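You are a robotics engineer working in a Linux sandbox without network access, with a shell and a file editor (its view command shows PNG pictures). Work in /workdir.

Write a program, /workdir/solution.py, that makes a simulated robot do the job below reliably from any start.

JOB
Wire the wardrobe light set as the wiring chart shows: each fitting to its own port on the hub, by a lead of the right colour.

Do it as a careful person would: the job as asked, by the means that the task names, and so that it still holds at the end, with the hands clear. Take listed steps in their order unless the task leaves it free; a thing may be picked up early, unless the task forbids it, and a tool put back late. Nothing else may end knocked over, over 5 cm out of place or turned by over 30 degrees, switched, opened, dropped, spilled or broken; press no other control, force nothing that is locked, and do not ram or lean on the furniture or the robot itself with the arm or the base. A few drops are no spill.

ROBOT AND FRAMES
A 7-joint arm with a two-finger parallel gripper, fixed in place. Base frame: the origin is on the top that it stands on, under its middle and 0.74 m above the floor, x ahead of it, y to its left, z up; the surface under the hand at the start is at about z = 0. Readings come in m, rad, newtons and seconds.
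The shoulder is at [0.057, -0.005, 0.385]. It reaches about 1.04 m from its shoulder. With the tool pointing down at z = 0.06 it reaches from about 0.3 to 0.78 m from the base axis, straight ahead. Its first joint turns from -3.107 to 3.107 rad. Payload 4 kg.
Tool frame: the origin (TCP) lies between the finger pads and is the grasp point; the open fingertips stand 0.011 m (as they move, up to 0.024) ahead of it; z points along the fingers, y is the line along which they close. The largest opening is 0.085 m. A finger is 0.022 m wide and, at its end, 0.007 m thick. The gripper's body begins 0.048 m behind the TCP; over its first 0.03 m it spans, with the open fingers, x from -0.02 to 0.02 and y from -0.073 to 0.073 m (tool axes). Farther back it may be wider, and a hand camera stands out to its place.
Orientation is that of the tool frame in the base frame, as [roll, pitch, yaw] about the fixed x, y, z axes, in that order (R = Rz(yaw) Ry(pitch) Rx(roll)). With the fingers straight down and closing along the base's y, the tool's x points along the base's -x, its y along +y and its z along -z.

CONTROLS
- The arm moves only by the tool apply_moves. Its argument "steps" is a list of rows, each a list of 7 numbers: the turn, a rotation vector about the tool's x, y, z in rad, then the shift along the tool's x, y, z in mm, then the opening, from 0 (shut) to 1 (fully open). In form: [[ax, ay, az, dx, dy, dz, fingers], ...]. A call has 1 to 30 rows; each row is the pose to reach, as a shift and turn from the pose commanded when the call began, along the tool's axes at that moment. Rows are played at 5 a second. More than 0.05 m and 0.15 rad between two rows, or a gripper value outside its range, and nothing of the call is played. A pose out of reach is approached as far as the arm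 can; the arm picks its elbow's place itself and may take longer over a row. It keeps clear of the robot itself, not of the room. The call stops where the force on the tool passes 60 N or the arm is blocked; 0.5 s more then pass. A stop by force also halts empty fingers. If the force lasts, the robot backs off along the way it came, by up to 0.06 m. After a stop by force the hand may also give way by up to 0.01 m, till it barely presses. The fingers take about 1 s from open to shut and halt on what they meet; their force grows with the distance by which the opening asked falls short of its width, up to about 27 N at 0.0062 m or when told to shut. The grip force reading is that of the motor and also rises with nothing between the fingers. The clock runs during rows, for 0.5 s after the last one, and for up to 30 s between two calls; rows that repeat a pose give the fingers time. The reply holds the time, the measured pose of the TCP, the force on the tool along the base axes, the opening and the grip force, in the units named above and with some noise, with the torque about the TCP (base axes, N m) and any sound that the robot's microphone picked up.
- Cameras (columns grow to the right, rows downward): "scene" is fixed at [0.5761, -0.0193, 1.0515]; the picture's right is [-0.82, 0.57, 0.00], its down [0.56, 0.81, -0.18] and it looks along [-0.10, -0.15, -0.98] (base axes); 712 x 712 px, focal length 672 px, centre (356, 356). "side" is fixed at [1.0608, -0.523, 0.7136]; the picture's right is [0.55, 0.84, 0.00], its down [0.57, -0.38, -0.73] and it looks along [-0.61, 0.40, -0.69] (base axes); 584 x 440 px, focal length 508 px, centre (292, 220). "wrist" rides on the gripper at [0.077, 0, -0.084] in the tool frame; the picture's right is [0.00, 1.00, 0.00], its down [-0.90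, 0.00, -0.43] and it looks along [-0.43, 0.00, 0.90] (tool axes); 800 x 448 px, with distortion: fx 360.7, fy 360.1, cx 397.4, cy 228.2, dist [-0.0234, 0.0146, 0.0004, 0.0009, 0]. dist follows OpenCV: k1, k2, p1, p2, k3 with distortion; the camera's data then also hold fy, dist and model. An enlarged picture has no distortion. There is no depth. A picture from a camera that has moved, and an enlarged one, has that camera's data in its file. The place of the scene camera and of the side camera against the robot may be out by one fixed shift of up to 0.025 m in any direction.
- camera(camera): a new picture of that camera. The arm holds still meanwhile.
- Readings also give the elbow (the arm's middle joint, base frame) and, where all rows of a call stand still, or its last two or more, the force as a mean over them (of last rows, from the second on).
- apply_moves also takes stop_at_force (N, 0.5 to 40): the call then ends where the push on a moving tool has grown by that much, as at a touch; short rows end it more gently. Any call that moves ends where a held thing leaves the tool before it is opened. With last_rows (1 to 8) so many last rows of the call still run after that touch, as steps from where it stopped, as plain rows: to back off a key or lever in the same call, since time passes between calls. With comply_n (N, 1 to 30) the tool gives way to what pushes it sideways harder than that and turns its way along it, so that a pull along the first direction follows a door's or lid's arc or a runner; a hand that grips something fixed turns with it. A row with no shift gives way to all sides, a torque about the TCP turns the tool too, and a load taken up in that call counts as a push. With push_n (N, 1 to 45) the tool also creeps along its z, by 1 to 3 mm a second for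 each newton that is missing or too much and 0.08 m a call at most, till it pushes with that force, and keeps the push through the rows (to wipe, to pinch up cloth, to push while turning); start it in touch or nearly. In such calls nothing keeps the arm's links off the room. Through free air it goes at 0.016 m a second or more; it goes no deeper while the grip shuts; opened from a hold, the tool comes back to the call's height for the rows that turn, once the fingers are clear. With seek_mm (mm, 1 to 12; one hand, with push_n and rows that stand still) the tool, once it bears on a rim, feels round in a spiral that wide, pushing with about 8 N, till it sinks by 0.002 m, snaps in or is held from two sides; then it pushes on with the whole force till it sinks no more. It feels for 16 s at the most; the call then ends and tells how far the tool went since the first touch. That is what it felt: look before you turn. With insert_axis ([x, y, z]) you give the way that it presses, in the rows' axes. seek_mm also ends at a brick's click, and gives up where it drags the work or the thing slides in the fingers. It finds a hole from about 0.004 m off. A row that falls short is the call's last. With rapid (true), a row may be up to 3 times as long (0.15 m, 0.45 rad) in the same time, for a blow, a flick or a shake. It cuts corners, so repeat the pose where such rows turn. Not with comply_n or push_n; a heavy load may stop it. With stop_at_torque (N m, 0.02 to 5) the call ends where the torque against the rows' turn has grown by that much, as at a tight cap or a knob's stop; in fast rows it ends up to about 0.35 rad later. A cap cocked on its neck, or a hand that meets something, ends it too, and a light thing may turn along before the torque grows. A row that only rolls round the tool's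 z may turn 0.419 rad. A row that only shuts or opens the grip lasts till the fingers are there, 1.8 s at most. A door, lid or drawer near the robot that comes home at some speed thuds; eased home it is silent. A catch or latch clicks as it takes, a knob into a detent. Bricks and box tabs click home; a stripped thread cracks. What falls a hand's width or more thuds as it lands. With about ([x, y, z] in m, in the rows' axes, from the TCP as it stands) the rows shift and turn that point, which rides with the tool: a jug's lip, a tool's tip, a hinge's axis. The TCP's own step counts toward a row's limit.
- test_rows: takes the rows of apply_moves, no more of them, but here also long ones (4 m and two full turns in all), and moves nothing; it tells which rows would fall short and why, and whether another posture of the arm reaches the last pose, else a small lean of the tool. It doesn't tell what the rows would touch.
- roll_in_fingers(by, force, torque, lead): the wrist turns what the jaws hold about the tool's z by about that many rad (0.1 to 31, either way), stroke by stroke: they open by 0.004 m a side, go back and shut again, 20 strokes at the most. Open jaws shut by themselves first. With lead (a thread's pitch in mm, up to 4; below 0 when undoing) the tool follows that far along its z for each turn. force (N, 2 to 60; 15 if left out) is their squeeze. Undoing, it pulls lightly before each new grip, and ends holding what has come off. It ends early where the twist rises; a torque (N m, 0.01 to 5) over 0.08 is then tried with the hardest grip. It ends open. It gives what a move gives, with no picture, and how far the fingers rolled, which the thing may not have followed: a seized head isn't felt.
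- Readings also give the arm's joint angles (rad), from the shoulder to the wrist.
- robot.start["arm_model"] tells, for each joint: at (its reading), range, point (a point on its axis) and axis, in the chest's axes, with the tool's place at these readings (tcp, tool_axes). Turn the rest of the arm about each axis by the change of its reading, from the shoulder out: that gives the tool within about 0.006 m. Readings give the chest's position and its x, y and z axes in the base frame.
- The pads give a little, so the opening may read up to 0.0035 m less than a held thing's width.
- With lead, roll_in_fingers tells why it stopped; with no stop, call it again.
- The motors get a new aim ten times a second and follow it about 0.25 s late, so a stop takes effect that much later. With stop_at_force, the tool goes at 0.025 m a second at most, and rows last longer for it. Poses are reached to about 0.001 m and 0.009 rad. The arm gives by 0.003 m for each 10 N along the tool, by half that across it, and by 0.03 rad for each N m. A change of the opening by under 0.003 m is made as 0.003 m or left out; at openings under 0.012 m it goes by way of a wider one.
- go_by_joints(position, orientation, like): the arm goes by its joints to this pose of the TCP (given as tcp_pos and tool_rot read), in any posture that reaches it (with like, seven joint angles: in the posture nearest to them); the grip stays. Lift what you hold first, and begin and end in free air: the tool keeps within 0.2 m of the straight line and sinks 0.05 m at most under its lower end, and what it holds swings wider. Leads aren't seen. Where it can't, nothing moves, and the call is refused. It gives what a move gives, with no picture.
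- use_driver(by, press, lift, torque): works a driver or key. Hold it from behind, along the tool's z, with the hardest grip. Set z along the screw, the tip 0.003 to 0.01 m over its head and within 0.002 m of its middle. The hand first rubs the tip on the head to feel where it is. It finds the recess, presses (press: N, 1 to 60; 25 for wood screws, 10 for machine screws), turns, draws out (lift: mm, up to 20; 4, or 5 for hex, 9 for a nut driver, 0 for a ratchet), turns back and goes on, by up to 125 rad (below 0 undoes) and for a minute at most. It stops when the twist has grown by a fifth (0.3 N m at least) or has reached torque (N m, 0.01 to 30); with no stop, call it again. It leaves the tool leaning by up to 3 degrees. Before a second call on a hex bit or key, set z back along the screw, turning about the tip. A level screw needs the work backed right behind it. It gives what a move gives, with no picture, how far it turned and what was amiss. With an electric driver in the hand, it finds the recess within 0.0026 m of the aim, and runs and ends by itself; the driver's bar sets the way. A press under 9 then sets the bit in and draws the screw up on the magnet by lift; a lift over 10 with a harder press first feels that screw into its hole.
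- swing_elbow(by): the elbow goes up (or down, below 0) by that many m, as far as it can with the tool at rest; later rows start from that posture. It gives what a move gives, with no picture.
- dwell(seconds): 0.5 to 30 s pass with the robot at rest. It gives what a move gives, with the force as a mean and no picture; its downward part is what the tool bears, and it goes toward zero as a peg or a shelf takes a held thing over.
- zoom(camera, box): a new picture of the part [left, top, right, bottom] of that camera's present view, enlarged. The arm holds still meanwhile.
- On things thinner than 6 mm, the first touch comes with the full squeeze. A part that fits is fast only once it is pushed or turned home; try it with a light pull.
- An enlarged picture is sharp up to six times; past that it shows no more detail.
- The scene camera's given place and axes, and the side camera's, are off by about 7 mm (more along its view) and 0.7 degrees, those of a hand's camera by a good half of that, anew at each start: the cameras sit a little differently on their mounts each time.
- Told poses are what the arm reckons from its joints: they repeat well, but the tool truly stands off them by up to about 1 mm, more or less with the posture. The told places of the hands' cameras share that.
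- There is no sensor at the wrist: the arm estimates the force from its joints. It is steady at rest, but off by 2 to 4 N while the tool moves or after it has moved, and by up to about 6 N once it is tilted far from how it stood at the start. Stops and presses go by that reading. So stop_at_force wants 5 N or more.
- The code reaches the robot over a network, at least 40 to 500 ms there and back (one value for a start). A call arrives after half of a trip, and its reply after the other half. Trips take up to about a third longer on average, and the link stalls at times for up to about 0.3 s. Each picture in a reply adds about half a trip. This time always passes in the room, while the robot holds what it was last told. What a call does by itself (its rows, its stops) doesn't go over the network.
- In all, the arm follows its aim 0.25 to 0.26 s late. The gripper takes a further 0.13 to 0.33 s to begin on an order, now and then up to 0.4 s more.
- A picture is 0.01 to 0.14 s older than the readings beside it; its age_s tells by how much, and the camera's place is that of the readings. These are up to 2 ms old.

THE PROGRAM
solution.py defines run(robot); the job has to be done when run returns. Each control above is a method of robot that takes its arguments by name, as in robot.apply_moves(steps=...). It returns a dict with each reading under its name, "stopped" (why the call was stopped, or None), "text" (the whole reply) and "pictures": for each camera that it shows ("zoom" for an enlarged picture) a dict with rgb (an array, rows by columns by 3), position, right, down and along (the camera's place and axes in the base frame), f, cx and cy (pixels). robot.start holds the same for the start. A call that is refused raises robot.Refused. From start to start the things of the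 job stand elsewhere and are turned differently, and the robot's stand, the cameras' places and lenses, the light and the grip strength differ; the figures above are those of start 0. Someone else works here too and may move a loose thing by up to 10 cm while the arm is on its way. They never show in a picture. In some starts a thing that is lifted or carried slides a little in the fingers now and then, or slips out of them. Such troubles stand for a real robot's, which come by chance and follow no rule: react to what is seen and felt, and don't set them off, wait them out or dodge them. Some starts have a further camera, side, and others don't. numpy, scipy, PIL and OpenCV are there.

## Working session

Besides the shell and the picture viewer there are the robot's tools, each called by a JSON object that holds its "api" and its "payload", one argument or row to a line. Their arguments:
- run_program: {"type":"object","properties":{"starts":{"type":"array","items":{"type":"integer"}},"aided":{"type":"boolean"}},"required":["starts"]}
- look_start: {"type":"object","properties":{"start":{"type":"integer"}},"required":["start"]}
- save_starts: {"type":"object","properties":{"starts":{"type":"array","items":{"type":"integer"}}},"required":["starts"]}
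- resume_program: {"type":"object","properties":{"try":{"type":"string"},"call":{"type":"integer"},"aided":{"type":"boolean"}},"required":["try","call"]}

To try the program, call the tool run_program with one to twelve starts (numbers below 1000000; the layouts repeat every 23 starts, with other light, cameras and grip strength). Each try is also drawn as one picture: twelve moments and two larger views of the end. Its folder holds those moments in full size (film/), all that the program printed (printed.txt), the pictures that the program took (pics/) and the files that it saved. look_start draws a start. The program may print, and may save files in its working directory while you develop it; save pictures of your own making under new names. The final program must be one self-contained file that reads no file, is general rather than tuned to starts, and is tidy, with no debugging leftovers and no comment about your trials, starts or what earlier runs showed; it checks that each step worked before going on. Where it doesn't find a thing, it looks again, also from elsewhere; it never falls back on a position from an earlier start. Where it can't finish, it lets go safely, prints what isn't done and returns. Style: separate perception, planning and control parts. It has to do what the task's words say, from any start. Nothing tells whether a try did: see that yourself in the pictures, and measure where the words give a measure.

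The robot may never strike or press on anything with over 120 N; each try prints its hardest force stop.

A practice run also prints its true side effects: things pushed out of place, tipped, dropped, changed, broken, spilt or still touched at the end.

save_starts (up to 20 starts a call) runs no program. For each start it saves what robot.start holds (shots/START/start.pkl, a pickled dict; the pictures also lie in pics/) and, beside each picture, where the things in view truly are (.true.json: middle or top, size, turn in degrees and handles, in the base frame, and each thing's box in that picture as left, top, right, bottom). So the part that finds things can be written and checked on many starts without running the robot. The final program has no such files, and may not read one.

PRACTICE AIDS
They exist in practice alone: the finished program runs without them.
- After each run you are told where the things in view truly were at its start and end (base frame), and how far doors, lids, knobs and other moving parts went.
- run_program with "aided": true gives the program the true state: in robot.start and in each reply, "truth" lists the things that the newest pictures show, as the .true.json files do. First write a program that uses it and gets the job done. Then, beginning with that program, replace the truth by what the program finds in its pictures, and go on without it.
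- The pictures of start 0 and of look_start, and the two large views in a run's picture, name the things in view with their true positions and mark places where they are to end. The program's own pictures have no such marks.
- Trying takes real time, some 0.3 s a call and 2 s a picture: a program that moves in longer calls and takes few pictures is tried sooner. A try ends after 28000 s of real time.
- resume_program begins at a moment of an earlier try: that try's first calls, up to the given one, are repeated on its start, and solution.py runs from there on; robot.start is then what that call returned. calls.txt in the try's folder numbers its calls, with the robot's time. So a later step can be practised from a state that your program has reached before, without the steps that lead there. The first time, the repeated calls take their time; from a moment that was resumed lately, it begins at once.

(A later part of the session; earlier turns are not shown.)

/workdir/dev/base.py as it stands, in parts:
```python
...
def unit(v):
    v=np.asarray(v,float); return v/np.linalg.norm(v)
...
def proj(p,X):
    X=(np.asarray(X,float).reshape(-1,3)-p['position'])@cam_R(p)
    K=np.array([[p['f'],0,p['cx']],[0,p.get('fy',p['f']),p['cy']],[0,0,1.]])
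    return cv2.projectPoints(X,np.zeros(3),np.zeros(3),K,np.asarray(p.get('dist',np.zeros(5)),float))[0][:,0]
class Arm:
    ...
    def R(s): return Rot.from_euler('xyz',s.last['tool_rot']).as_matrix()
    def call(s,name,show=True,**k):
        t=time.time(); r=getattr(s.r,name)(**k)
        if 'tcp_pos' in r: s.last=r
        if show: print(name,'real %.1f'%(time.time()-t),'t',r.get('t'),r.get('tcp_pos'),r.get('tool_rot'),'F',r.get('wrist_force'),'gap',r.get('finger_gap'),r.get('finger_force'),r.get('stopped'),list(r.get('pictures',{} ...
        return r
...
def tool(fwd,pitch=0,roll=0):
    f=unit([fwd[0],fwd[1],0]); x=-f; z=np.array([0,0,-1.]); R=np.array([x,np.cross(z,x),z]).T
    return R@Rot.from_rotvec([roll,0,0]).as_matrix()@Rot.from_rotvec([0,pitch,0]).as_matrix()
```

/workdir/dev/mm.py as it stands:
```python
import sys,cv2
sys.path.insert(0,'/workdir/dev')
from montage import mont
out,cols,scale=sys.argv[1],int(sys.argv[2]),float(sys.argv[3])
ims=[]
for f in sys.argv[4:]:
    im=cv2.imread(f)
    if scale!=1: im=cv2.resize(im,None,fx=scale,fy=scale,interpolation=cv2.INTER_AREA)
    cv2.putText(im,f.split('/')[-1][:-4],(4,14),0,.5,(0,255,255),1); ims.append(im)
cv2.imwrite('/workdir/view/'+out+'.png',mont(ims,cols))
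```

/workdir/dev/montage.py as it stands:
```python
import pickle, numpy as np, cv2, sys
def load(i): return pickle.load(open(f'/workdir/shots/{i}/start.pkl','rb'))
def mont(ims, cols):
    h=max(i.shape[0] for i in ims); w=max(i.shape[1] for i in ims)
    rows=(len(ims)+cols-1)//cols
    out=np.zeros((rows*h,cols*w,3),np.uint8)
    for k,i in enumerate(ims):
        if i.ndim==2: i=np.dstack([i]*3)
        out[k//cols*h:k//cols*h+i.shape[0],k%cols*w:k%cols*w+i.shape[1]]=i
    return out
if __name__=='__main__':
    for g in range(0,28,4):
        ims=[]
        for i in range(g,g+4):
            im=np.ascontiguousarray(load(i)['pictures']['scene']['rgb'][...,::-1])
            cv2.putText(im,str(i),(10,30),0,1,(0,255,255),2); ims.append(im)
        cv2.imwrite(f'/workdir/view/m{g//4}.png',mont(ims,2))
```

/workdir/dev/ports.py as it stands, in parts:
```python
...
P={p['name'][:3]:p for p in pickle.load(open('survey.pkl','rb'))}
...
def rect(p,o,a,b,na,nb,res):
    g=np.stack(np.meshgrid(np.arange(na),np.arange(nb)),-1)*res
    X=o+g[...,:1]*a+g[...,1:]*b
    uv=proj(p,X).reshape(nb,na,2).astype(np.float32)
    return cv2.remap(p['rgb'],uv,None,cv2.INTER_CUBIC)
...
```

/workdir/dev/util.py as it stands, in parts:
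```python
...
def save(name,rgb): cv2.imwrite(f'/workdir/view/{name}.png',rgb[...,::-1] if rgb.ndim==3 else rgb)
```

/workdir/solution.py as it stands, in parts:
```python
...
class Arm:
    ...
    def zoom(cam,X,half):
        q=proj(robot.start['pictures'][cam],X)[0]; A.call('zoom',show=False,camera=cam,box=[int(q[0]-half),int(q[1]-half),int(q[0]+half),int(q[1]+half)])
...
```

```bash
cd /workdir; grep -v '^chest' runs/006_start0/log.txt | sed 's/apply_moves real//; s/None \[\]//' | cut -c1-150 | awk 'NR<=28 || NR>=40'; ls runs/006_start0/pics | grep png | tr '\n' ' '
```

```text
 1.2 t 2.7 [0.5436, -0.245, 0.1201] [-3.14, 0.0, 2.096] F [-0.2, -0.1, -1.1] gap 0.03 0.0 
camera real 0.9 t None None None F None gap None None None ['wrist']
 0.8 t 4.6 [0.5413, -0.2419, 0.0503] [-3.14, 0.0, 2.098] F [-1.2, 0.6, -1.6] gap 0.03 0.0 
 0.7 t 6.8 [0.5419, -0.2424, 0.0296] [-3.14, 0.0, 2.089] F [-0.7, 0.1, 0.7] gap 0.03 0.1 
 1.4 t 10.1 [0.5422, -0.2423, 0.0225] [3.137, 0.0, 2.095] F [0.7, 0.2, 0.1] gap 0.03 0.0 stopped in row 13: the force on the tool changed by as much a
 0.6 t 11.9 [0.5417, -0.2426, 0.0261] [3.137, 0.0, 2.095] F [0.8, 0.3, 0.0] gap 0.03 0.0 
 1.4 t 14.1 [0.5418, -0.2426, 0.026] [3.137, 0.0, 2.095] F [0.8, 0.1, 0.1] gap 0.0109 27.1 
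 2.5 t 16.7 [0.5415, -0.2426, 0.1056] [3.137, 0.0, 2.095] F [0.2, -1.3, -0.3] gap 0.0109 27.0 
camera real 0.9 t None None None F None gap None None None ['wrist']
 2.1 t 19.4 [0.5241, -0.2685, 0.102] [3.138, 0.002, 1.566] F [0.1, -0.3, 0.4] gap 0.0109 26.9 
 2.3 t 20.9 [0.5241, -0.2733, 0.0531] [-3.14, 0.0, 1.567] F [-0.2, -0.6, -0.1] gap 0.0109 26.7 
 1.3 t 22.1 [0.525, -0.2765, 0.0525] [-3.14, 0.0, 1.567] F [-1.8, 0.1, -0.3] gap 0.0109 26.9 
 1.6 t 24.2 [0.5249, -0.2791, 0.0523] [-3.14, 0.0, 1.567] F [-0.9, -0.3, -0.4] gap 0.0109 26.8 
 1.2 t 25.6 [0.5252, -0.2803, 0.0524] [-3.14, 0.0, 1.567] F [-1.3, 0.4, -1.1] gap 0.0109 26.5 
 1.5 t 26.9 [0.5249, -0.2828, 0.0524] [-3.14, 0.0, 1.567] F [-0.7, 0.6, -2.1] gap 0.0109 27.0 
 1.3 t 28.3 [0.5251, -0.2841, 0.0526] [-3.14, 0.0, 1.567] F [-0.2, 1.8, -1.0] gap 0.0109 26.7 
 1.3 t 30.3 [0.525, -0.2858, 0.0524] [-3.142, -0.002, 1.569] F [-0.6, 2.9, -0.9] gap 0.0109 26.5 
 1.4 t 31.6 [0.5251, -0.2868, 0.0523] [-3.138, -0.003, 1.569] F [-1.5, 4.9, 0.9] gap 0.0109 26.4 
 1.2 t 33.0 [0.5251, -0.2872, 0.0521] [-3.14, -0.005, 1.569] F [-1.2, 6.5, 1.3] gap 0.0109 26.7 
 1.3 t 34.4 [0.5251, -0.2877, 0.0523] [-3.138, -0.009, 1.571] F [-1.9, 8.0, 1.9] gap 0.0109 26.9 
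 1.2 t 36.5 [0.525, -0.2879, 0.0524] [-3.136, -0.012, 1.574] F [-2.8, 11.3, 2.9] gap 0.0109 26.6 
 1.7 t 37.9 [0.5245, -0.2892, 0.0524] [-3.135, -0.012, 1.574] F [-3.8, 11.9, 3.9] gap 0.0109 26.6 
 1.2 t 39.2 [0.5245, -0.2893, 0.0524] [-3.133, -0.014, 1.574] F [-4.5, 13.8, 4.6] gap 0.0109 26.7 
 1.3 t 40.6 [0.5247, -0.2896, 0.0525] [-3.133, -0.017, 1.576] F [-4.2, 15.6, 4.8] gap 0.0109 26.5 
 1.8 t 44.4 [0.5247, -0.2896, 0.0525] [-3.135, -0.019, 1.576] F [0.1, 0.0, 0.0] gap 0.0195 0.0 
 0.9 t 47.1 [0.525, -0.2989, 0.1323] [3.141, -0.003, 1.567] F [-0.7, -0.2, -1.7] gap 0.0195 0.1 
camera real 0.9 t None None None F None gap None None None ['wrist']
 0.8 t 49.7 [0.5241, -0.1987, 0.2322] [3.141, 0.0, 1.571] F [0.2, 1.2, -1.3] gap 0.085 0.2 
 1.7 t 67.8 [0.4786, -0.3703, 0.0954] [-3.14, 0.0, 1.569] F [0.0, 1.4, -0.8] gap 0.0109 26.9 
 1.7 t 69.2 [0.4791, -0.3716, 0.0955] [-3.14, 0.0, 1.569] F [0.0, 0.8, -1.5] gap 0.0109 26.6 
 1.7 t 70.5 [0.4789, -0.3739, 0.0954] [-3.14, 0.0, 1.569] F [1.6, -0.2, -0.7] gap 0.0109 26.8 
 1.8 t 71.8 [0.4793, -0.3754, 0.0955] [-3.14, -0.002, 1.569] F [1.1, 1.7, -0.2] gap 0.0109 26.3 
 1.7 t 73.2 [0.479, -0.376, 0.0952] [-3.138, -0.003, 1.569] F [1.0, 3.9, 0.5] gap 0.0109 27.1 
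 1.6 t 74.5 [0.4791, -0.3768, 0.0953] [-3.138, -0.007, 1.569] F [0.4, 5.3, 0.9] gap 0.0109 26.6 
 1.2 t 75.9 [0.4793, -0.3771, 0.0955] [-3.136, -0.011, 1.571] F [0.5, 6.4, 0.4] gap 0.0109 27.1 
 1.8 t 77.2 [0.4798, -0.3788, 0.0956] [-3.138, -0.011, 1.573] F [0.5, 9.8, 2.1] gap 0.0109 27.1 
 1.2 t 78.6 [0.4798, -0.3791, 0.0957] [-3.137, -0.014, 1.572] F [0.3, 12.7, 2.6] gap 0.0109 27.4 
 1.8 t 79.9 [0.4798, -0.3795, 0.0957] [3.142, -0.014, 1.569] F [-0.9, 14.3, 3.1] gap 0.0109 26.9 
 1.4 t 81.3 [0.4799, -0.3799, 0.0958] [-3.14, -0.016, 1.569] F [-2.1, 16.3, 3.8] gap 0.0109 27.0 
 2.0 t 84.3 [0.4799, -0.3798, 0.0958] [-3.139, -0.017, 1.569] F [0.4, 0.9, -1.2] gap 0.0199 0.0 
 1.0 t 86.3 [0.4791, -0.3889, 0.176] [3.14, 0.002, 1.571] F [-0.2, -0.9, -1.4] gap 0.0199 0.0 
camera real 0.9 t None None None F None gap None None None ['wrist']
camera real 0.6 t None None None F None gap None None None ['side']
[{'name': 'blue lead', 'centre': [0.738, -0.147, 0.003], 'corners': [[0.71, -0.237, 0.007], [0.769, -0.235, 0.005], [0.751, -0.074, 0.002], [0.719, -0
000_scene.png 000_side.png 000_wrist.png 002_wrist.png 004_zoom.png 005_zoom.png 009_zoom.png 010_zoom.png 014_zoom.png 015_zoom.png 018_zoom.png 019_zoom.png 020_wrist.png 025_zoom.png 026_zoom.png 032_zoom.png 033_zoom.png 039_zoom.png 040_zoom.png 046_zoom.png 047_zoom.png 048_zoom.png 049_zoom.png 051_zoom.png 052_zoom.png 055_wrist.png 056_zoom.png 057_zoom.png 059_wrist.png 060_side.png 071_zoom.png 072_zoom.png 088_zoom.png 089_zoom.png 093_wrist.png 094_zoom.png 095_zoom.png 096_side.png 
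```

```bash
cd /workdir; P=runs/006_start0/pics; python3 dev/mm.py a 2 .9 $P/018_zoom.png $P/019_zoom.png $P/025_zoom.png $P/048_zoom.png $P/057_zoom.png $P/095_zoom.png
```

```text
(no output)
```

View /workdir/view/a.png

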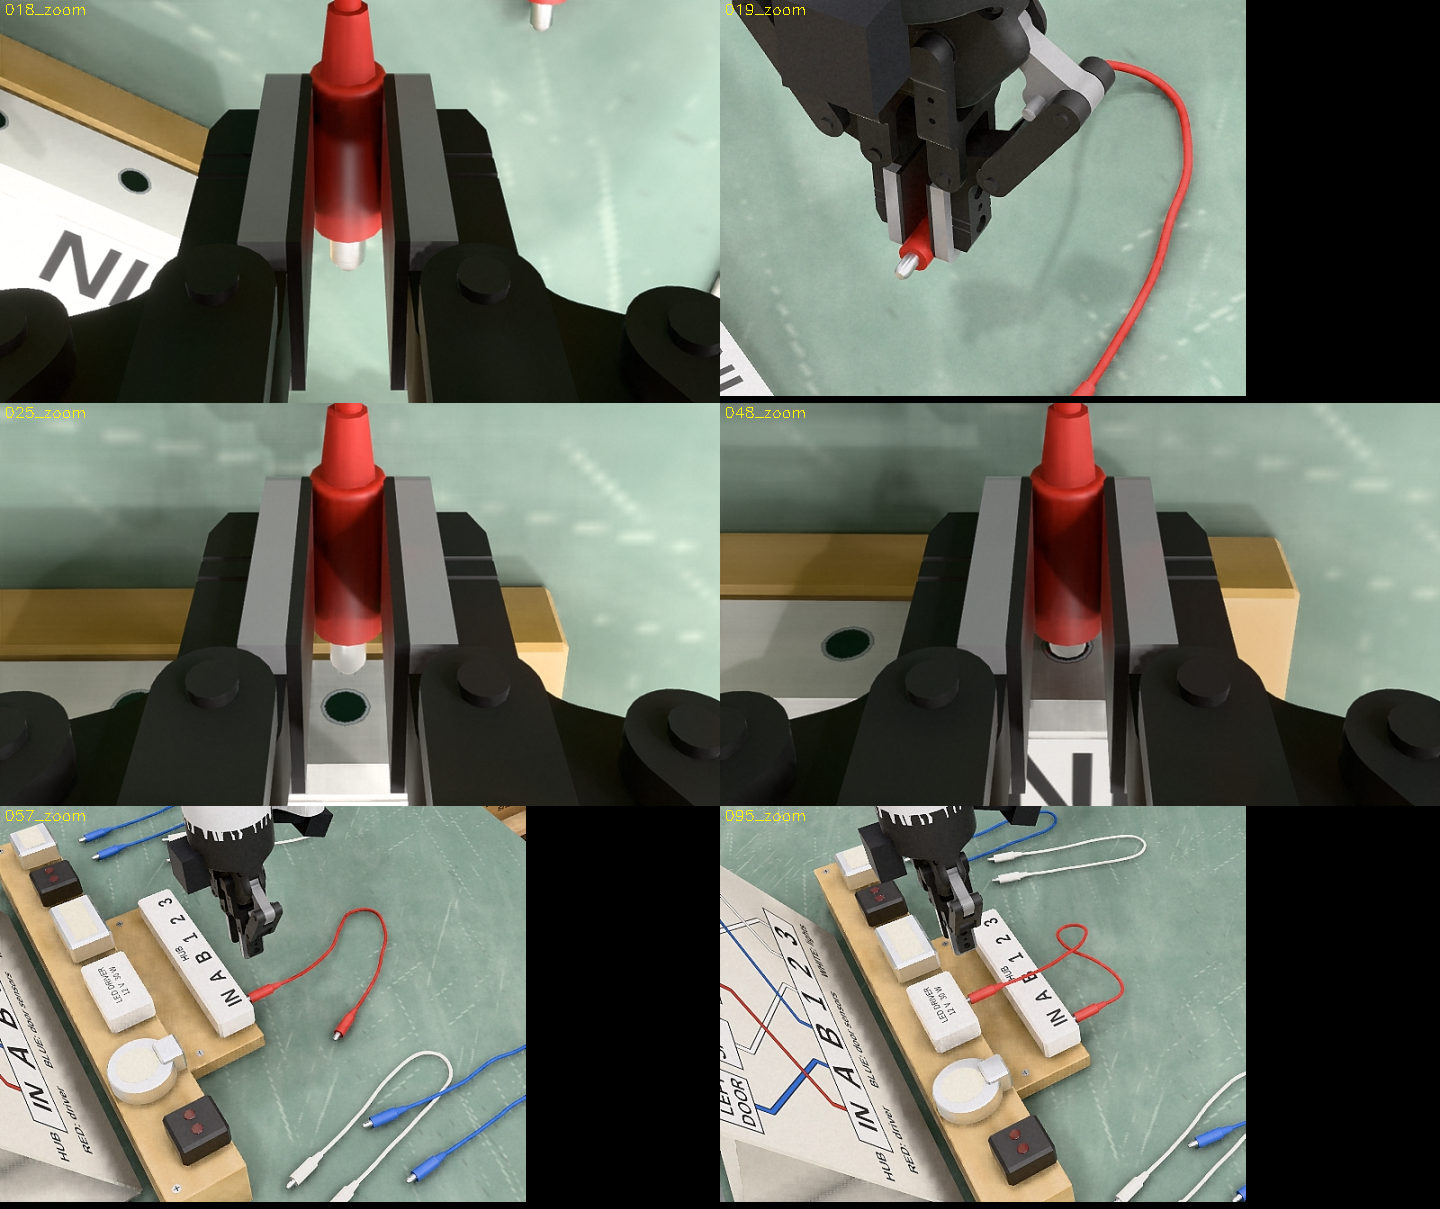

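```bash
cd /workdir; sed -n 17,23p runs/006_start0/calls.txt; cat > dev/e4.py <<'E'
def run(robot):
    A=Arm(robot); A.open=0
    o=np.array([.43943,-.30829,0]); u=unit([-1,.00246,0]); z=np.array([0,0,1.]); v=np.cross(z,u); B=np.array([u,v,z])
    def go(tag,rows,**k):
        t=time.time(); r=A.call('apply_moves',show=False,steps=rows,**k)
        extra={k:x for k,x in r.items() if k not in ('stopped','text','t','tcp_pos','tool_rot','wrist_force','moment','finger_gap','finger_force','joint angles','elbow','chest position','chest axes','pictures','truth') and not k.startswith('joints allow')}
        print(tag,'%.0f'%(time.time()-t),r['t'],np.round(B@(A.p+A.R@[0,0,.0205]-o)*1000,1),np.round(B@r['wrist_force'],1),r['finger_gap'],r['stopped'],extra)
    def lin(d,n,op=0): return [[0,0,0,*(np.array(d)*k/n).tolist(),op] for k in range(1,n+1)]
    def look(): robot.zoom(camera='wrist',box=[250,230,550,400])
    go('off',lin([0,2,0],1))
    go('miss',lin([-20,0,0],10),stop_at_force=5); look()
    go('back',lin([8,0,0],2)); go('off',lin([0,-2,-2],1))
    go('miss',lin([-20,0,0],10),stop_at_force=5); look()
    go('seek',lin([0,0,0],3),push_n=10,seek_mm=4,insert_axis=[-1,0,0]); look()
    for i in range(9):
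        go('p',lin([-3,0,0],2))
        if np.linalg.norm(A.last['wrist_force'])>40: break
    look()
    for i in range(9):
        go('b',lin([7,0,0],2))
    look()
E
cat dev/base.py dev/e4.py > solution.py
```

```text
17 17.6 s camera
18 19.4 s apply_moves
19 20.9 s apply_moves
20 22.1 s apply_moves
21 22.4 s zoom
22 22.7 s zoom
23 24.2 s apply_moves
```

{"api": "resume_program", "payload": {
  "try": "runs/006_start0",
  "call": 20
}}

```text
start 0: the program ran to its end; ended at 64 s after 29 calls; force stops 0; side effects: lights plug power is still touched; picture: runs/007_start0/film.png
truly, at the start (base frame, m): blue lead middle [0.738, -0.147, 0.003]; blue plug middle [0.771, -0.255, 0.006], turned -175.0 degrees; blue plug middle [0.707, -0.258, 0.006], turned 171.0 degrees; white lead middle [0.701, -0.24, 0.002]; white plug middle [0.755, -0.337, 0.006], turned -164.0 degrees; white plug middle [0.713, -0.35, 0.006], turned -164.0 degrees; red lead middle [0.507, -0.139, 0.002]; red plug middle [0.581, -0.223, 0.006], turned -150.0 degrees; red plug middle [0.543, -0.245, 0.006], turned -150.0 degrees; white lead middle [0.254, -0.148, 0.002]; white plug middle [0.246, -0.259, 0.006], turned 165.0 degrees; white plug middle [0.203, -0.247, 0.006], turned 165.0 degrees; blue lead middle [0.154, -0.228, 0.002]; blue plug middle [0.182, -0.336, 0.006], turned -177.0 degrees; blue plug middle [0.138, -0.339, 0.006], turned -177.0 degrees; white lead middle [-0.026, -0.2, 0.002]
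truly, at the end (base frame, m): blue lead middle [0.738, -0.147, 0.003]; blue plug middle [0.771, -0.255, 0.006], turned -175.0 degrees; blue plug middle [0.707, -0.258, 0.006], turned 171.0 degrees; white lead middle [0.701, -0.24, 0.002]; white plug middle [0.755, -0.337, 0.006], turned -164.0 degrees; white plug middle [0.713, -0.35, 0.006], turned -164.0 degrees; red lead middle [0.52, -0.143, 0.008]; red plug middle [0.592, -0.232, 0.006], turned -149.0 degrees; red plug middle [0.525, -0.254, 0.032], turned -180.0 degrees; white lead middle [0.254, -0.148, 0.002]; white plug middle [0.246, -0.259, 0.006], turned 165.0 degrees; white plug middle [0.203, -0.247, 0.006], turned 165.0 degrees; blue lead middle [0.154, -0.228, 0.002]; blue plug middle [0.182, -0.336, 0.006], turned -177.0 degrees; blue plug middle [0.138, -0.339, 0.006], turned -177.0 degrees; white lead middle [-0.026, -0.2, 0.002]
off 1 23.1 [-87.7 -31.8  32.4] [ 1.3 -1.6 -0.7] 0.0109 None {}
miss 3 25.4 [-87.1 -22.9  31.7] [ 0.1 -2.9  0. ] 0.0109 stopped in row 8: the force on the tool changed by as much as was asked; the commanded pose now lies on the row's line, as far along as the tool got {'stopped in row 8': "the force on the tool changed by as much as was asked; the commanded pose now lies on the row's line, as far along as the tool got"}
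back 2 26.9 [-87.8 -30.2  32.6] [ 0.1 -0.2 -1.6] 0.0109 None {}
off 1 27.9 [-85.8 -30.2  34.4] [ 0.2 -0.8 -0.4] 0.0109 None {}
miss 4 30.4 [-85.6 -21.5  32.4] [-1.1  1.1 -2.2] 0.0109 stopped in row 9: the force on the tool changed by as much as was asked; the commanded pose now lies on the row's line, as far along as the tool got {'stopped in row 9': "the force on the tool changed by as much as was asked; the commanded pose now lies on the row's line, as far along as the tool got"}
seek 14 41.6 [-85.2 -19.   29.6] [-1.3 -0.1 -2.3] 0.0109 stopped in row 3: it sank and bears again, or is held from two sides; the commanded pose is now the measured one {'mean force': [0.18, 7.06, -0.28], 'the tool went since the first touch': [-0.0002, -0.0026, -0.0031], 'stopped in row 3': 'it sank and bears again, or is held from two sides; the commanded pose is now the measured one'}
p 1 43.1 [-85.2 -19.   29.7] [ 0.8 -4.1  0.3] 0.0109 None {}
p 1 44.3 [-85.1 -18.9  29.8] [ 0.5 -7.5  0.5] 0.0109 None {}
p 1 45.5 [-85.1 -18.9  29.9] [  2.  -11.2   2. ] 0.0109 None {}
p 1 46.6 [-85.1 -18.9  29.9] [  3.3 -14.6   3.2] 0.0109 None {}
p 1 47.7 [-85.1 -18.5  29.9] [  2.7 -18.    3.4] 0.0109 None {}
p 1 48.9 [-85.2 -17.9  29.8] [  4.3 -21.8   5. ] 0.0109 None {}
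p 1 50.0 [-85.  -17.2  29.1] [  3.7 -24.    3.9] 0.0109 None {}
p 2 51.2 [-85.  -16.2  28.3] [  5.  -26.4   4.2] 0.0109 None {}
p 1 52.4 [-85.1 -15.4  27.9] [  5.  -29.2   4.1] 0.0109 None {}
b 1 54.0 [-85.  -15.3  27.8] [  3.1 -20.7   1.6] 0.0109 None {}
b 1 55.1 [-85.1 -15.3  27.6] [  2.  -11.4  -1.3] 0.0109 None {}
b 1 56.2 [-85.1 -15.3  27.5] [-0.8 -3.  -4.4] 0.0109 None {}
b 1 57.4 [-85.  -15.2  27.6] [-1.7  3.8 -7.1] 0.0109 None {}
b 2 58.6 [-85.2 -15.7  28.6] [-2.6 11.1 -7.2] 0.0109 None {}
b 2 59.8 [-85.4 -33.5  30.5] [0.5 1.1 0.2] 0.0109 None {}
b 2 61.0 [-85.6 -41.1  30.8] [ 1.   0.5 -1.5] 0.0109 None {}
b 2 62.2 [-85.4 -47.8  30.5] [-0.2  0.7  0. ] 0.0109 None {}
b 2 63.4 [-85.  -54.3  31. ] [-0.7 -0.2 -0.4] 0.0109 None {}
```

```bash
cd /workdir; P=runs/007_start0/pics; ls $P | grep png | tr '\n' ' '; python3 - <<'E'
import cv2,glob,numpy as np
fs=sorted(glob.glob('/workdir/runs/007_start0/pics/*zoom.png'))[-5:]
cv2.imwrite('/workdir/view/a.png',cv2.resize(np.hstack([cv2.imread(f)[:400,300:480] for f in ['/workdir/runs/006_start0/pics/048_zoom.png']+fs]),None,fx=1.4,fy=1.4))
E
```

```text
028_zoom.png 033_zoom.png 036_zoom.png 048_zoom.png 060_zoom.png 
```

View /workdir/view/a.png

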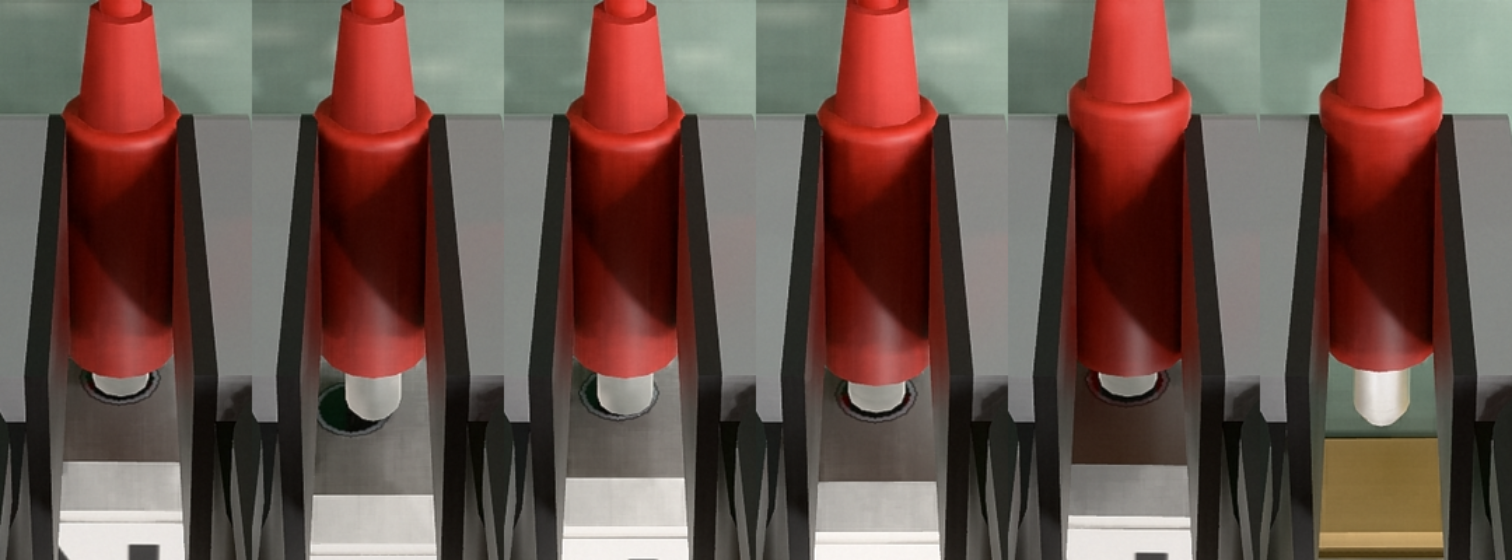

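```bash
cd /workdir/dev; cat > meas2.py <<'E'
from ports import *
z=np.array([0,0,1.]);ims=[]
for c,yaw in (([.543,-.245,.0055],-150),([.581,-.223,.0055],-150),([.246,-.259,.0055],165),([.182,-.336,.0055],-177)):
    c=np.array(c);a=np.radians(yaw+90);d=np.array([np.cos(a),np.sin(a),0]);n=np.cross(z,d)
    L=[]
    for k,p in P.items():
        q=proj(p,[c+.025*d,c-.03*d]);r=c-p['position']
        if r@p['along']>0 and (q>5).all() and (q<[795,440]).all(): L.append((p['f']/np.linalg.norm(r)*(1-abs(unit(r)@d))**2,k,unit(r)@d))
    L.sort(reverse=True)
    for _,k,s in L[:1]:
        im=rect(P[k],c-.035*d+.01*n,d,-n,700,200,.0001)
        for x in range(0,700,50): cv2.line(im,(x,0),(x,12),(255,255,0));cv2.putText(im,str(x//10-35),(x-8,24),0,.4,(255,255,0))
        cv2.putText(im,f'{k} {s:.2f}',(5,190),0,.5,(255,255,0));ims.append(im)
top=mont(ims,2)
from montage import load
ims=[]
for s in (4,16,9,12):
    p=load(s)['pictures']['scene']
    im=rect(p,np.array([-.35,.35,.1]),np.array([1.,0,0]),np.array([0,-1.,0]),350,350,.002)
    for x in range(25,350,50): cv2.line(im,(x,0),(x,350),(255,255,0));cv2.line(im,(0,x),(350,x),(255,255,0))
    ims.append(im)
save('a',np.vstack([top,np.hstack(ims)]))
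E
python3 meas2.py
```

```text
(no output)
```

View /workdir/view/a.png

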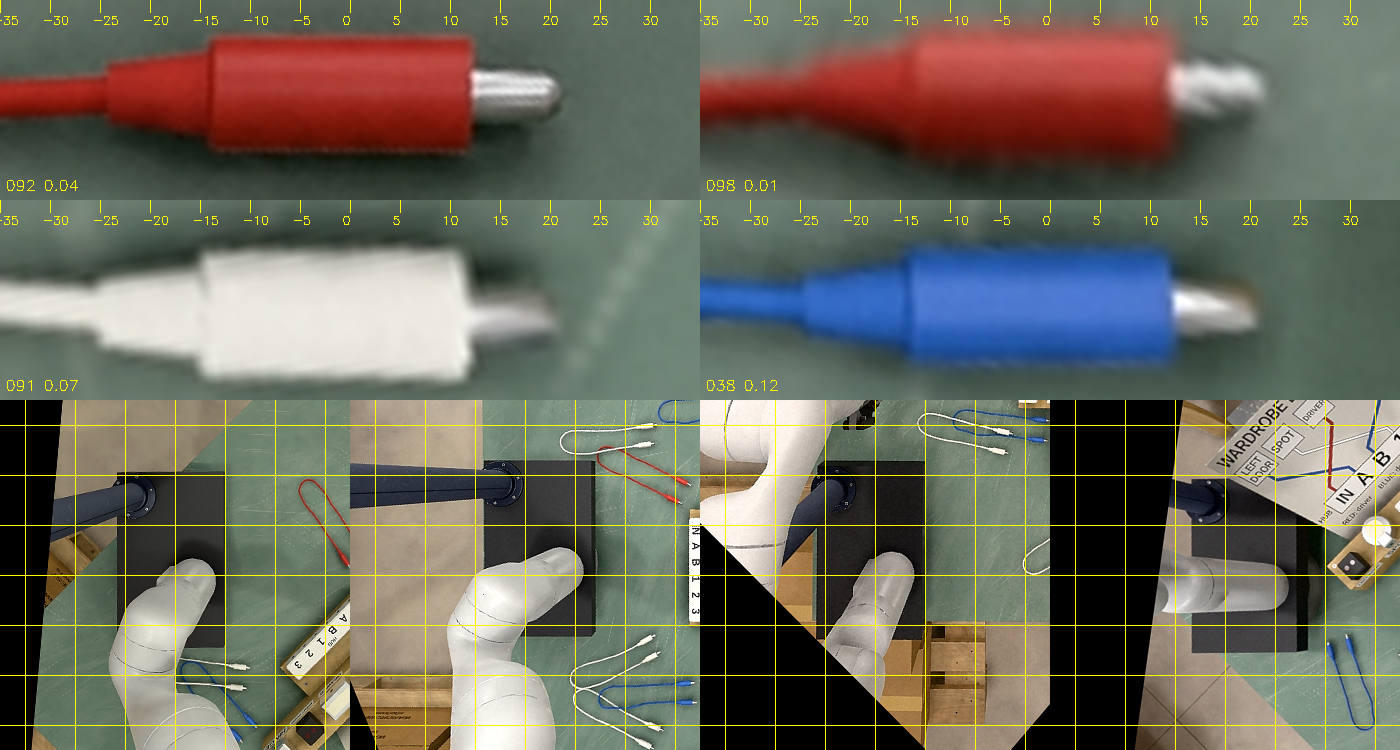

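```bash
cd /workdir; grep -c sound runs/006_start0/log.txt
cat > dev/e5.py <<'E'
def run(robot):
    A=Arm(robot); A.open=0
    o=np.array([.43943,-.30829,0]); u=unit([-1,.00246,0]); z=np.array([0,0,1.]); v=np.cross(z,u); B=np.array([u,v,z])
    def go(tag,rows,**k):
        t=time.time(); r=A.call('apply_moves',show=False,steps=rows,**k)
        extra=[l for l in r['text'].split('\n') if not l.startswith(('t:','tcp','tool_rot','wrist_f','moment','finger','joint','elbow','chest','stopped'))]
        print(tag,np.round(B@(A.p+A.R@[0,0,.0205]-o)*1000,1),np.round(B@r['wrist_force'],1),r['finger_gap'],(r['stopped'] or '')[:30],*extra)
    def lin(d,n,op=0): return [[0,0,0,*(np.array(d)*k/n).tolist(),op] for k in range(1,n+1)]
    def look(): robot.zoom(camera='wrist',box=[250,230,550,400])
    go('in',lin([-8,0,0],4))
    for i in range(9):
        go('p',lin([-2.5,0,0],2))
    look()
    go('relax',lin([14,0,0],4))
    go('open',lin([0,0,0],3,.2)); look()
    go('shut',lin([0,0,0],3,0))
    for i in range(9):
        go('b',lin([2.5,0,0],2))
        if (B@(A.p-o))[1]<-.023: break
    go('in',lin([-20,0,0],8))
    go('open',lin([0,0,0],3,.2)); look()
    go('back',lin([(B@(A.p-o))[1]*1000+44,0,0],4,.2))
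    go('shut',lin([0,0,0],3,0)); look()
    for i in range(12):
        go('p',lin([-5,0,0],2))
        if np.linalg.norm(A.last['wrist_force'])>48: break
    look()
E
cat dev/base.py dev/e5.py > solution.py
```

```text
0
```

{"api": "resume_program", "payload": {
  "try": "runs/006_start0",
  "call": 20
}}

```text
start 0: the program ran to its end; ended at 74 s after 42 calls; force stops 0; side effects: lights plug power is still touched; lights hub is still touched; picture: runs/008_start0/film.png
truly, at the start (base frame, m): blue lead middle [0.738, -0.147, 0.003]; blue plug middle [0.771, -0.255, 0.006], turned -175.0 degrees; blue plug middle [0.707, -0.258, 0.006], turned 171.0 degrees; white lead middle [0.701, -0.24, 0.002]; white plug middle [0.755, -0.337, 0.006], turned -164.0 degrees; white plug middle [0.713, -0.35, 0.006], turned -164.0 degrees; red lead middle [0.507, -0.139, 0.002]; red plug middle [0.581, -0.223, 0.006], turned -150.0 degrees; red plug middle [0.543, -0.245, 0.006], turned -150.0 degrees; white lead middle [0.254, -0.148, 0.002]; white plug middle [0.246, -0.259, 0.006], turned 165.0 degrees; white plug middle [0.203, -0.247, 0.006], turned 165.0 degrees; blue lead middle [0.154, -0.228, 0.002]; blue plug middle [0.182, -0.336, 0.006], turned -177.0 degrees; blue plug middle [0.138, -0.339, 0.006], turned -177.0 degrees; white lead middle [-0.026, -0.2, 0.002]
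truly, at the end (base frame, m): blue lead middle [0.738, -0.147, 0.003]; blue plug middle [0.771, -0.255, 0.006], turned -175.0 degrees; blue plug middle [0.707, -0.258, 0.006], turned 171.0 degrees; white lead middle [0.701, -0.24, 0.002]; white plug middle [0.755, -0.337, 0.006], turned -164.0 degrees; white plug middle [0.713, -0.35, 0.006], turned -164.0 degrees; red lead middle [0.513, -0.17, 0.004]; red plug middle [0.595, -0.234, 0.006], turned -151.0 degrees; red plug middle [0.524, -0.293, 0.027], turned -177.0 degrees; white lead middle [0.254, -0.148, 0.002]; white plug middle [0.246, -0.259, 0.006], turned 165.0 degrees; white plug middle [0.203, -0.247, 0.006], turned 165.0 degrees; blue lead middle [0.154, -0.228, 0.002]; blue plug middle [0.182, -0.336, 0.006], turned -177.0 degrees; blue plug middle [0.138, -0.339, 0.006], turned -177.0 degrees; white lead middle [-0.026, -0.2, 0.002]
in [-85.8 -24.   32.2] [ 0.9  0.6 -0.3] 0.0109 
p [-85.5 -22.8  31.8] [ 0.4 -2.5 -0.2] 0.0109 
p [-85.7 -21.8  31.4] [-0.2 -4.2 -0.4] 0.0109 
p [-85.7 -21.6  31.5] [ 0.9 -7.7  0.5] 0.0109 
p [-85.7 -21.5  31.6] [  1.3 -10.5   0.7] 0.0109 
p [-85.7 -21.6  31.7] [  2.5 -13.8   2.1] 0.0109 
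p [-85.3 -18.9  31.9] [  3.1 -12.7   3.8] 0.0109 
p [-85.1 -18.9  32. ] [  2.9 -15.6   4.1] 0.0109 
p [-85.1 -18.2  32.1] [  3.6 -18.9   5.5] 0.0109 
p [-85.2 -16.1  32. ] [  5.5 -19.3   5.3] 0.0109 
relax [-85.2 -14.   31.6] [2.6 1.2 0.1] 0.0109  heard: snap
open [-85.5 -15.5  31.8] [0.1 1.4 1.1] 0.0168  mean force: [-0.76, -0.77, 0.57]
shut [-85.3 -15.6  31.8] [1.4 1.2 1.9] 0.0109  mean force: [-0.76, -1.19, 1.59]
b [-85.3 -15.5  31.7] [1.  4.6 1.6] 0.0109 
b [-85.4 -15.6  31.6] [0.9 7.2 1.5] 0.0109 
b [-85.3 -15.6  31.5] [-0.6 10.9  1.6] 0.0109 
b [-85.4 -15.6  31.5] [-0.6 13.5  1.6] 0.0109 
b [-85.3 -15.7  31.4] [-2.7 17.2  1. ] 0.0109 
b [-85.1 -15.9  31.5] [-3.3 20.  -0.3] 0.0109 
b [-85.3 -18.9  31.1] [-1.1 18.8  1. ] 0.0109 
b [-85.7 -35.3  31.8] [-0.1  0.3  0.4] 0.0109  heard: pop
in [-85.9 -23.2  31.5] [  2.5 -10.1   1.9] 0.0109 
open [-85.8 -23.2  31.5] [ 1.3 -0.7  0.2] 0.0168  mean force: [-1.34, 1.03, 0.28]
back [-85.6 -36.4  31.9] [1.3 0.6 1.5] 0.0168 
shut [-85.8 -36.7  31.9] [0.9 0.6 1.7] 0.0109  mean force: [-1.08, -0.66, 1.67]
p [-85.8 -36.6  32.1] [ 3. -6.  4.] 0.0109 
p [-85.7 -36.6  31.9] [  2.6 -10.7   4. ] 0.0109 
p [-85.3 -34.5  29.8] [  1.5 -12.7   0.7] 0.0109 
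p [-85.8 -33.5  28.7] [  2.  -18.4  -0.1] 0.0109 
p [-85.8 -30.7  27.6] [  1.7 -20.9  -0.5] 0.0109 
p [-85.5 -25.8  27.3] [  2.4 -21.1  -0.6] 0.0113 
p [-85.2 -20.4  27.6] [  3.5 -21.9  -0.6] 0.0109 
p [-85.1 -16.4  27.8] [  2.5 -21.1  -1.2] 0.0109 
p [-84.9 -14.3  27.6] [  3.8 -26.6   1.3] 0.0109 
p [-84.9 -10.9  27.2] [  4.3 -28.6   0.2] 0.0109 
p [-84.9 -10.9  27.2] [  6.4 -35.3   2.4] 0.0109 
p [-84.9 -10.9  27.3] [  8.4 -40.4   4.1] 0.0109
```

```bash
cd /workdir
python3 - <<'E'
s=open('/workdir/dev/e5.py').read()
s=s[:s.index("    go('in',lin([-8")]+'''    go('in',lin([-8,-.6,0],4))
    for i in range(4):
        go('p',lin([-3,0,0],2))
    go('relax',lin([6,0,0],2))
    go('open',lin([0,0,0],1,.2)); look()
    go('back',lin([25,0,0],3,.2))
    go('shut',lin([0,0,0],1,0)); look()
    for i in range(12):
        go('p',lin([-5,0,0],2))
        if np.linalg.norm(A.last['wrist_force'])>45: break
    look()
    go('relax',lin([35,0,0],3))
    go('comply',lin([0,0,0],4),comply_n=2)
    go('x',lin([2,0,0],2))
    go('push',lin([0,0,0],8),push_n=25,insert_axis=[-1,0,0])
    go('x',lin([2,0,0],2))
'''
open('/workdir/dev/e6.py','w').write(s)
E
cat dev/base.py dev/e6.py > solution.py
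```

```text
(no output)
```

{"api": "resume_program", "payload": {
  "try": "runs/006_start0",
  "call": 20
}}

```text
start 0: the program ran to its end; ended at 58 s after 29 calls; force stops 0; side effects: lights plug power is still touched; picture: runs/009_start0/film.png
truly, at the start (base frame, m): blue lead middle [0.738, -0.147, 0.003]; blue plug middle [0.771, -0.255, 0.006], turned -175.0 degrees; blue plug middle [0.707, -0.258, 0.006], turned 171.0 degrees; white lead middle [0.701, -0.24, 0.002]; white plug middle [0.755, -0.337, 0.006], turned -164.0 degrees; white plug middle [0.713, -0.35, 0.006], turned -164.0 degrees; red lead middle [0.507, -0.139, 0.002]; red plug middle [0.581, -0.223, 0.006], turned -150.0 degrees; red plug middle [0.543, -0.245, 0.006], turned -150.0 degrees; white lead middle [0.254, -0.148, 0.002]; white plug middle [0.246, -0.259, 0.006], turned 165.0 degrees; white plug middle [0.203, -0.247, 0.006], turned 165.0 degrees; blue lead middle [0.154, -0.228, 0.002]; blue plug middle [0.182, -0.336, 0.006], turned -177.0 degrees; blue plug middle [0.138, -0.339, 0.006], turned -177.0 degrees; white lead middle [-0.026, -0.2, 0.002]
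truly, at the end (base frame, m): blue lead middle [0.738, -0.147, 0.003]; blue plug middle [0.771, -0.255, 0.006], turned -175.0 degrees; blue plug middle [0.707, -0.258, 0.006], turned 171.0 degrees; white lead middle [0.701, -0.24, 0.002]; white plug middle [0.755, -0.337, 0.006], turned -164.0 degrees; white plug middle [0.713, -0.35, 0.006], turned -164.0 degrees; red lead middle [0.514, -0.17, 0.004]; red plug middle [0.595, -0.234, 0.006], turned -152.0 degrees; red plug middle [0.525, -0.292, 0.027], turned 179.0 degrees; white lead middle [0.254, -0.148, 0.002]; white plug middle [0.246, -0.259, 0.006], turned 165.0 degrees; white plug middle [0.203, -0.247, 0.006], turned 165.0 degrees; blue lead middle [0.154, -0.228, 0.002]; blue plug middle [0.182, -0.336, 0.006], turned -177.0 degrees; blue plug middle [0.138, -0.339, 0.006], turned -177.0 degrees; white lead middle [-0.026, -0.2, 0.002]
in [-85.4 -24.2  32. ] [ 0.7  0.3 -0.6] 0.0109 
p [-84.9 -22.6  31.9] [ 0.9 -3.1  0.1] 0.0109 
p [-85.1 -21.7  31.4] [ 0.7 -5.6  0. ] 0.0109 
p [-85.1 -21.2  31.5] [ 0.3 -8.2 -1.4] 0.0109 
p [-85.1 -21.2  31.6] [  3.1 -13.    1.7] 0.0109 
relax [-85.  -21.2  31.4] [ 0.6 -6.6 -0.4] 0.0109 
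open [-85.  -21.1  31.4] [ 0.1 -1.1 -2.2] 0.0168  mean force: [-0.15, 1.45, -2.1]
back [-84.4 -42.6  32.2] [ 1.3  0.7 -0.3] 0.0168 
shut [-85.  -43.3  31.9] [ 0.8  1.1 -0.5] 0.0082  mean force: [-0.9, -1.16, -0.55]
p [-85.  -43.3  32.1] [ 2.  -5.4  1.1] 0.0082 
p [-85.3 -41.7  31.5] [ 2.  -9.3  0.6] 0.0082 
p [-85.4 -41.2  30.5] [  2.2 -14.9   0.5] 0.0082 
p [-86.1 -40.5  29.8] [  2.  -18.9   1.4] 0.0082 
p [-85.8 -40.   29. ] [  3.2 -24.    0.9] 0.0082 
p [-85.7 -40.   29. ] [  3.9 -29.9   2.5] 0.0082 
p [-85.9 -39.9  28.8] [  5.1 -36.3   3.9] 0.0082 
p [-86.2 -39.7  28.6] [  6.  -38.    4.4] 0.0082 
p [-86.3 -39.8  29.8] [ 1.5 -1.1  2.5] 0.0082 stopped in row 2: the arm was  stops so far: 1
p [-86.2 -39.9  29.8] [ 2.9 -7.2  4.9] 0.0082  stops so far: 1
p [-86.2 -39.8  29.2] [  3.3 -13.6   7.5] 0.0082  stops so far: 1
p [-86.4 -39.7  28.9] [  4.1 -19.8   8. ] 0.0082  stops so far: 1
relax [-86.  -58.9  30.5] [ 0.  -0.5  0.5] 0.0074  stops so far: 1
comply [-86.1 -59.4  30.5] [ 0.5 -0.3  0.2] 0.0074  mean force: [-0.48, 0.49, 0.24] stops so far: 1
x [-86.  -61.   30.6] [-0.8  0.4  0. ] 0.0074  stops so far: 1
push [-86.5 -45.3  23.4] [  0.9 -22.8   0.1] 0.0074  mean force: [-0.17, 11.98, -0.31] stops so far: 1
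x [-85.3 -41.1  24.3] [  0.  -16.3   0.3] 0.0074  stops so far: 1
```

```bash
cd /workdir; python3 - <<'E'
s=open('/workdir/dev/e5.py').read()
s=s[:s.index("    go('in',lin([-8")]+'''    def place(du,dz,pitch=0):
        R=tool(v,pitch)
        for i in range(4):
            e=o+B.T@np.array([-.085+du/1000,-.027,.032+dz/1000])-R@[0,0,.0205]-A.p
            e2=B@(e+(R-A.R)@[0,0,.0205])
            if i and np.hypot(e2[0],e2[2])<.00025: break
            w=Rot.from_matrix(A.R.T@R).as_rotvec()*(i==0)
            A.call('apply_moves',show=False,steps=[[*w.tolist(),*(A.R.T@(e if i==0 else B.T@e2*.7)*1000).tolist(),0]])
        print('--',du,dz,pitch,np.round(B@(A.p+A.R@[0,0,.0205]-o)*1000,1))
    for du,dz,pitch,wig in ((0,0,0,0),(0,-.7,0,0),(0,-1.4,0,0),(.7,-.7,0,0),(-.7,-.7,0,0),(0,0,0,1.5),(0,0,-.03,0),(0,0,.03,0),(0,.7,0,0)):
        place(du,dz,pitch); look()
        go('p',lin([-10,0,0],5))
        if wig:
            rows=[[0,0,0,-k*.4,wig*np.sin(k*np.pi/3),wig*np.cos(k*np.pi/3),0] for k in range(1,13)]+lin([-5,0,0],1)
            go('w',[[float(x) for x in r] for r in rows])
        else: go('p',lin([-5,0,0],3))
        look()
        A.call('apply_moves',show=False,steps=lin([18,0,0],4))
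'''
open('/workdir/dev/e6.py','w').write(s)
E
cat dev/base.py dev/e6.py > solution.py
```

```text
(no output)
```

{"api": "resume_program", "payload": {
  "try": "runs/006_start0",
  "call": 20
}}

```text
start 0: the program ran to its end; ended at 95 s after 66 calls; force stops 0; side effects: lights plug power is still touched; picture: runs/010_start0/film.png
truly, at the start (base frame, m): blue lead middle [0.738, -0.147, 0.003]; blue plug middle [0.771, -0.255, 0.006], turned -175.0 degrees; blue plug middle [0.707, -0.258, 0.006], turned 171.0 degrees; white lead middle [0.701, -0.24, 0.002]; white plug middle [0.755, -0.337, 0.006], turned -164.0 degrees; white plug middle [0.713, -0.35, 0.006], turned -164.0 degrees; red lead middle [0.507, -0.139, 0.002]; red plug middle [0.581, -0.223, 0.006], turned -150.0 degrees; red plug middle [0.543, -0.245, 0.006], turned -150.0 degrees; white lead middle [0.254, -0.148, 0.002]; white plug middle [0.246, -0.259, 0.006], turned 165.0 degrees; white plug middle [0.203, -0.247, 0.006], turned 165.0 degrees; blue lead middle [0.154, -0.228, 0.002]; blue plug middle [0.182, -0.336, 0.006], turned -177.0 degrees; blue plug middle [0.138, -0.339, 0.006], turned -177.0 degrees; white lead middle [-0.026, -0.2, 0.002]
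truly, at the end (base frame, m): blue lead middle [0.738, -0.147, 0.003]; blue plug middle [0.771, -0.255, 0.006], turned -175.0 degrees; blue plug middle [0.707, -0.258, 0.006], turned 171.0 degrees; white lead middle [0.701, -0.24, 0.002]; white plug middle [0.755, -0.337, 0.006], turned -164.0 degrees; white plug middle [0.713, -0.35, 0.006], turned -164.0 degrees; red lead middle [0.515, -0.163, 0.01]; red plug middle [0.597, -0.236, 0.006], turned -150.0 degrees; red plug middle [0.525, -0.281, 0.034], turned 180.0 degrees; white lead middle [0.254, -0.148, 0.002]; white plug middle [0.246, -0.259, 0.006], turned 165.0 degrees; white plug middle [0.203, -0.247, 0.006], turned 165.0 degrees; blue lead middle [0.154, -0.228, 0.002]; blue plug middle [0.182, -0.336, 0.006], turned -177.0 degrees; blue plug middle [0.138, -0.339, 0.006], turned -177.0 degrees; white lead middle [-0.026, -0.2, 0.002]
-- 0 0 0 [-84.9 -27.5  32. ]
p [-84.9 -21.6  31.5] [ 1.5 -8.2  0.2] 0.0109 
p [-85.  -21.3  31.7] [  3.2 -13.8   2.9] 0.0109 
-- 0 -0.7 0 [-84.9 -27.1  31.1]
p [-85.  -22.   30.9] [ 1.2 -6.5  1.7] 0.0109 
p [-85.  -21.9  31.1] [  2.2 -12.5   3.7] 0.0109 
-- 0 -1.4 0 [-85.1 -26.8  30.7]
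p [-84.5 -22.3  30.2] [ 2.1 -7.1  0.6] 0.0109 
p [-84.5 -22.3  30.4] [  4.  -14.    4.4] 0.0109 
-- 0.7 -0.7 0 [-84.3 -26.1  31.3]
p [-84.7 -21.5  30.9] [-0.5 -7.   1.3] 0.0109 
p [-84.7 -21.5  31. ] [  0.8 -13.1   3.5] 0.0109 
-- -0.7 -0.7 0 [-85.8 -26.7  31.3]
p [-85.5 -21.7  30.8] [ 1.3 -5.9  2.1] 0.0109 
p [-85.4 -21.7  31. ] [  3.6 -13.4   5. ] 0.0109 
-- 0 0 0 [-85.2 -27.5  32.7]
p [-84.8 -21.5  31.8] [ 0.6 -6.4  0.7] 0.0109 
w [-85.1 -19.7  32.1] [  1.6 -10.7   3.2] 0.0109 
-- 0 0 -0.03 [-86.  -27.1  31.8]
p [-85.5 -21.8  32.2] [ 0.7 -6.4  0.4] 0.0109 
p [-85.1 -20.   31.3] [ 1.8 -9.9  0.7] 0.0109 
-- 0 0 0.03 [-85.1 -27.   32.1]
p [-85.3 -21.3  31.7] [-0.4 -4.6  0.3] 0.0109 
p [-85.2 -21.2  31.9] [  1.  -11.1   2.3] 0.0109 
-- 0 0.7 0 [-84.8 -26.6  32.8]
p [-84.9 -21.5  32.3] [ 1.5 -5.1 -0.3] 0.0109 
p [-84.8 -20.1  32.2] [ 0.6 -9.9  1.5] 0.0109
```

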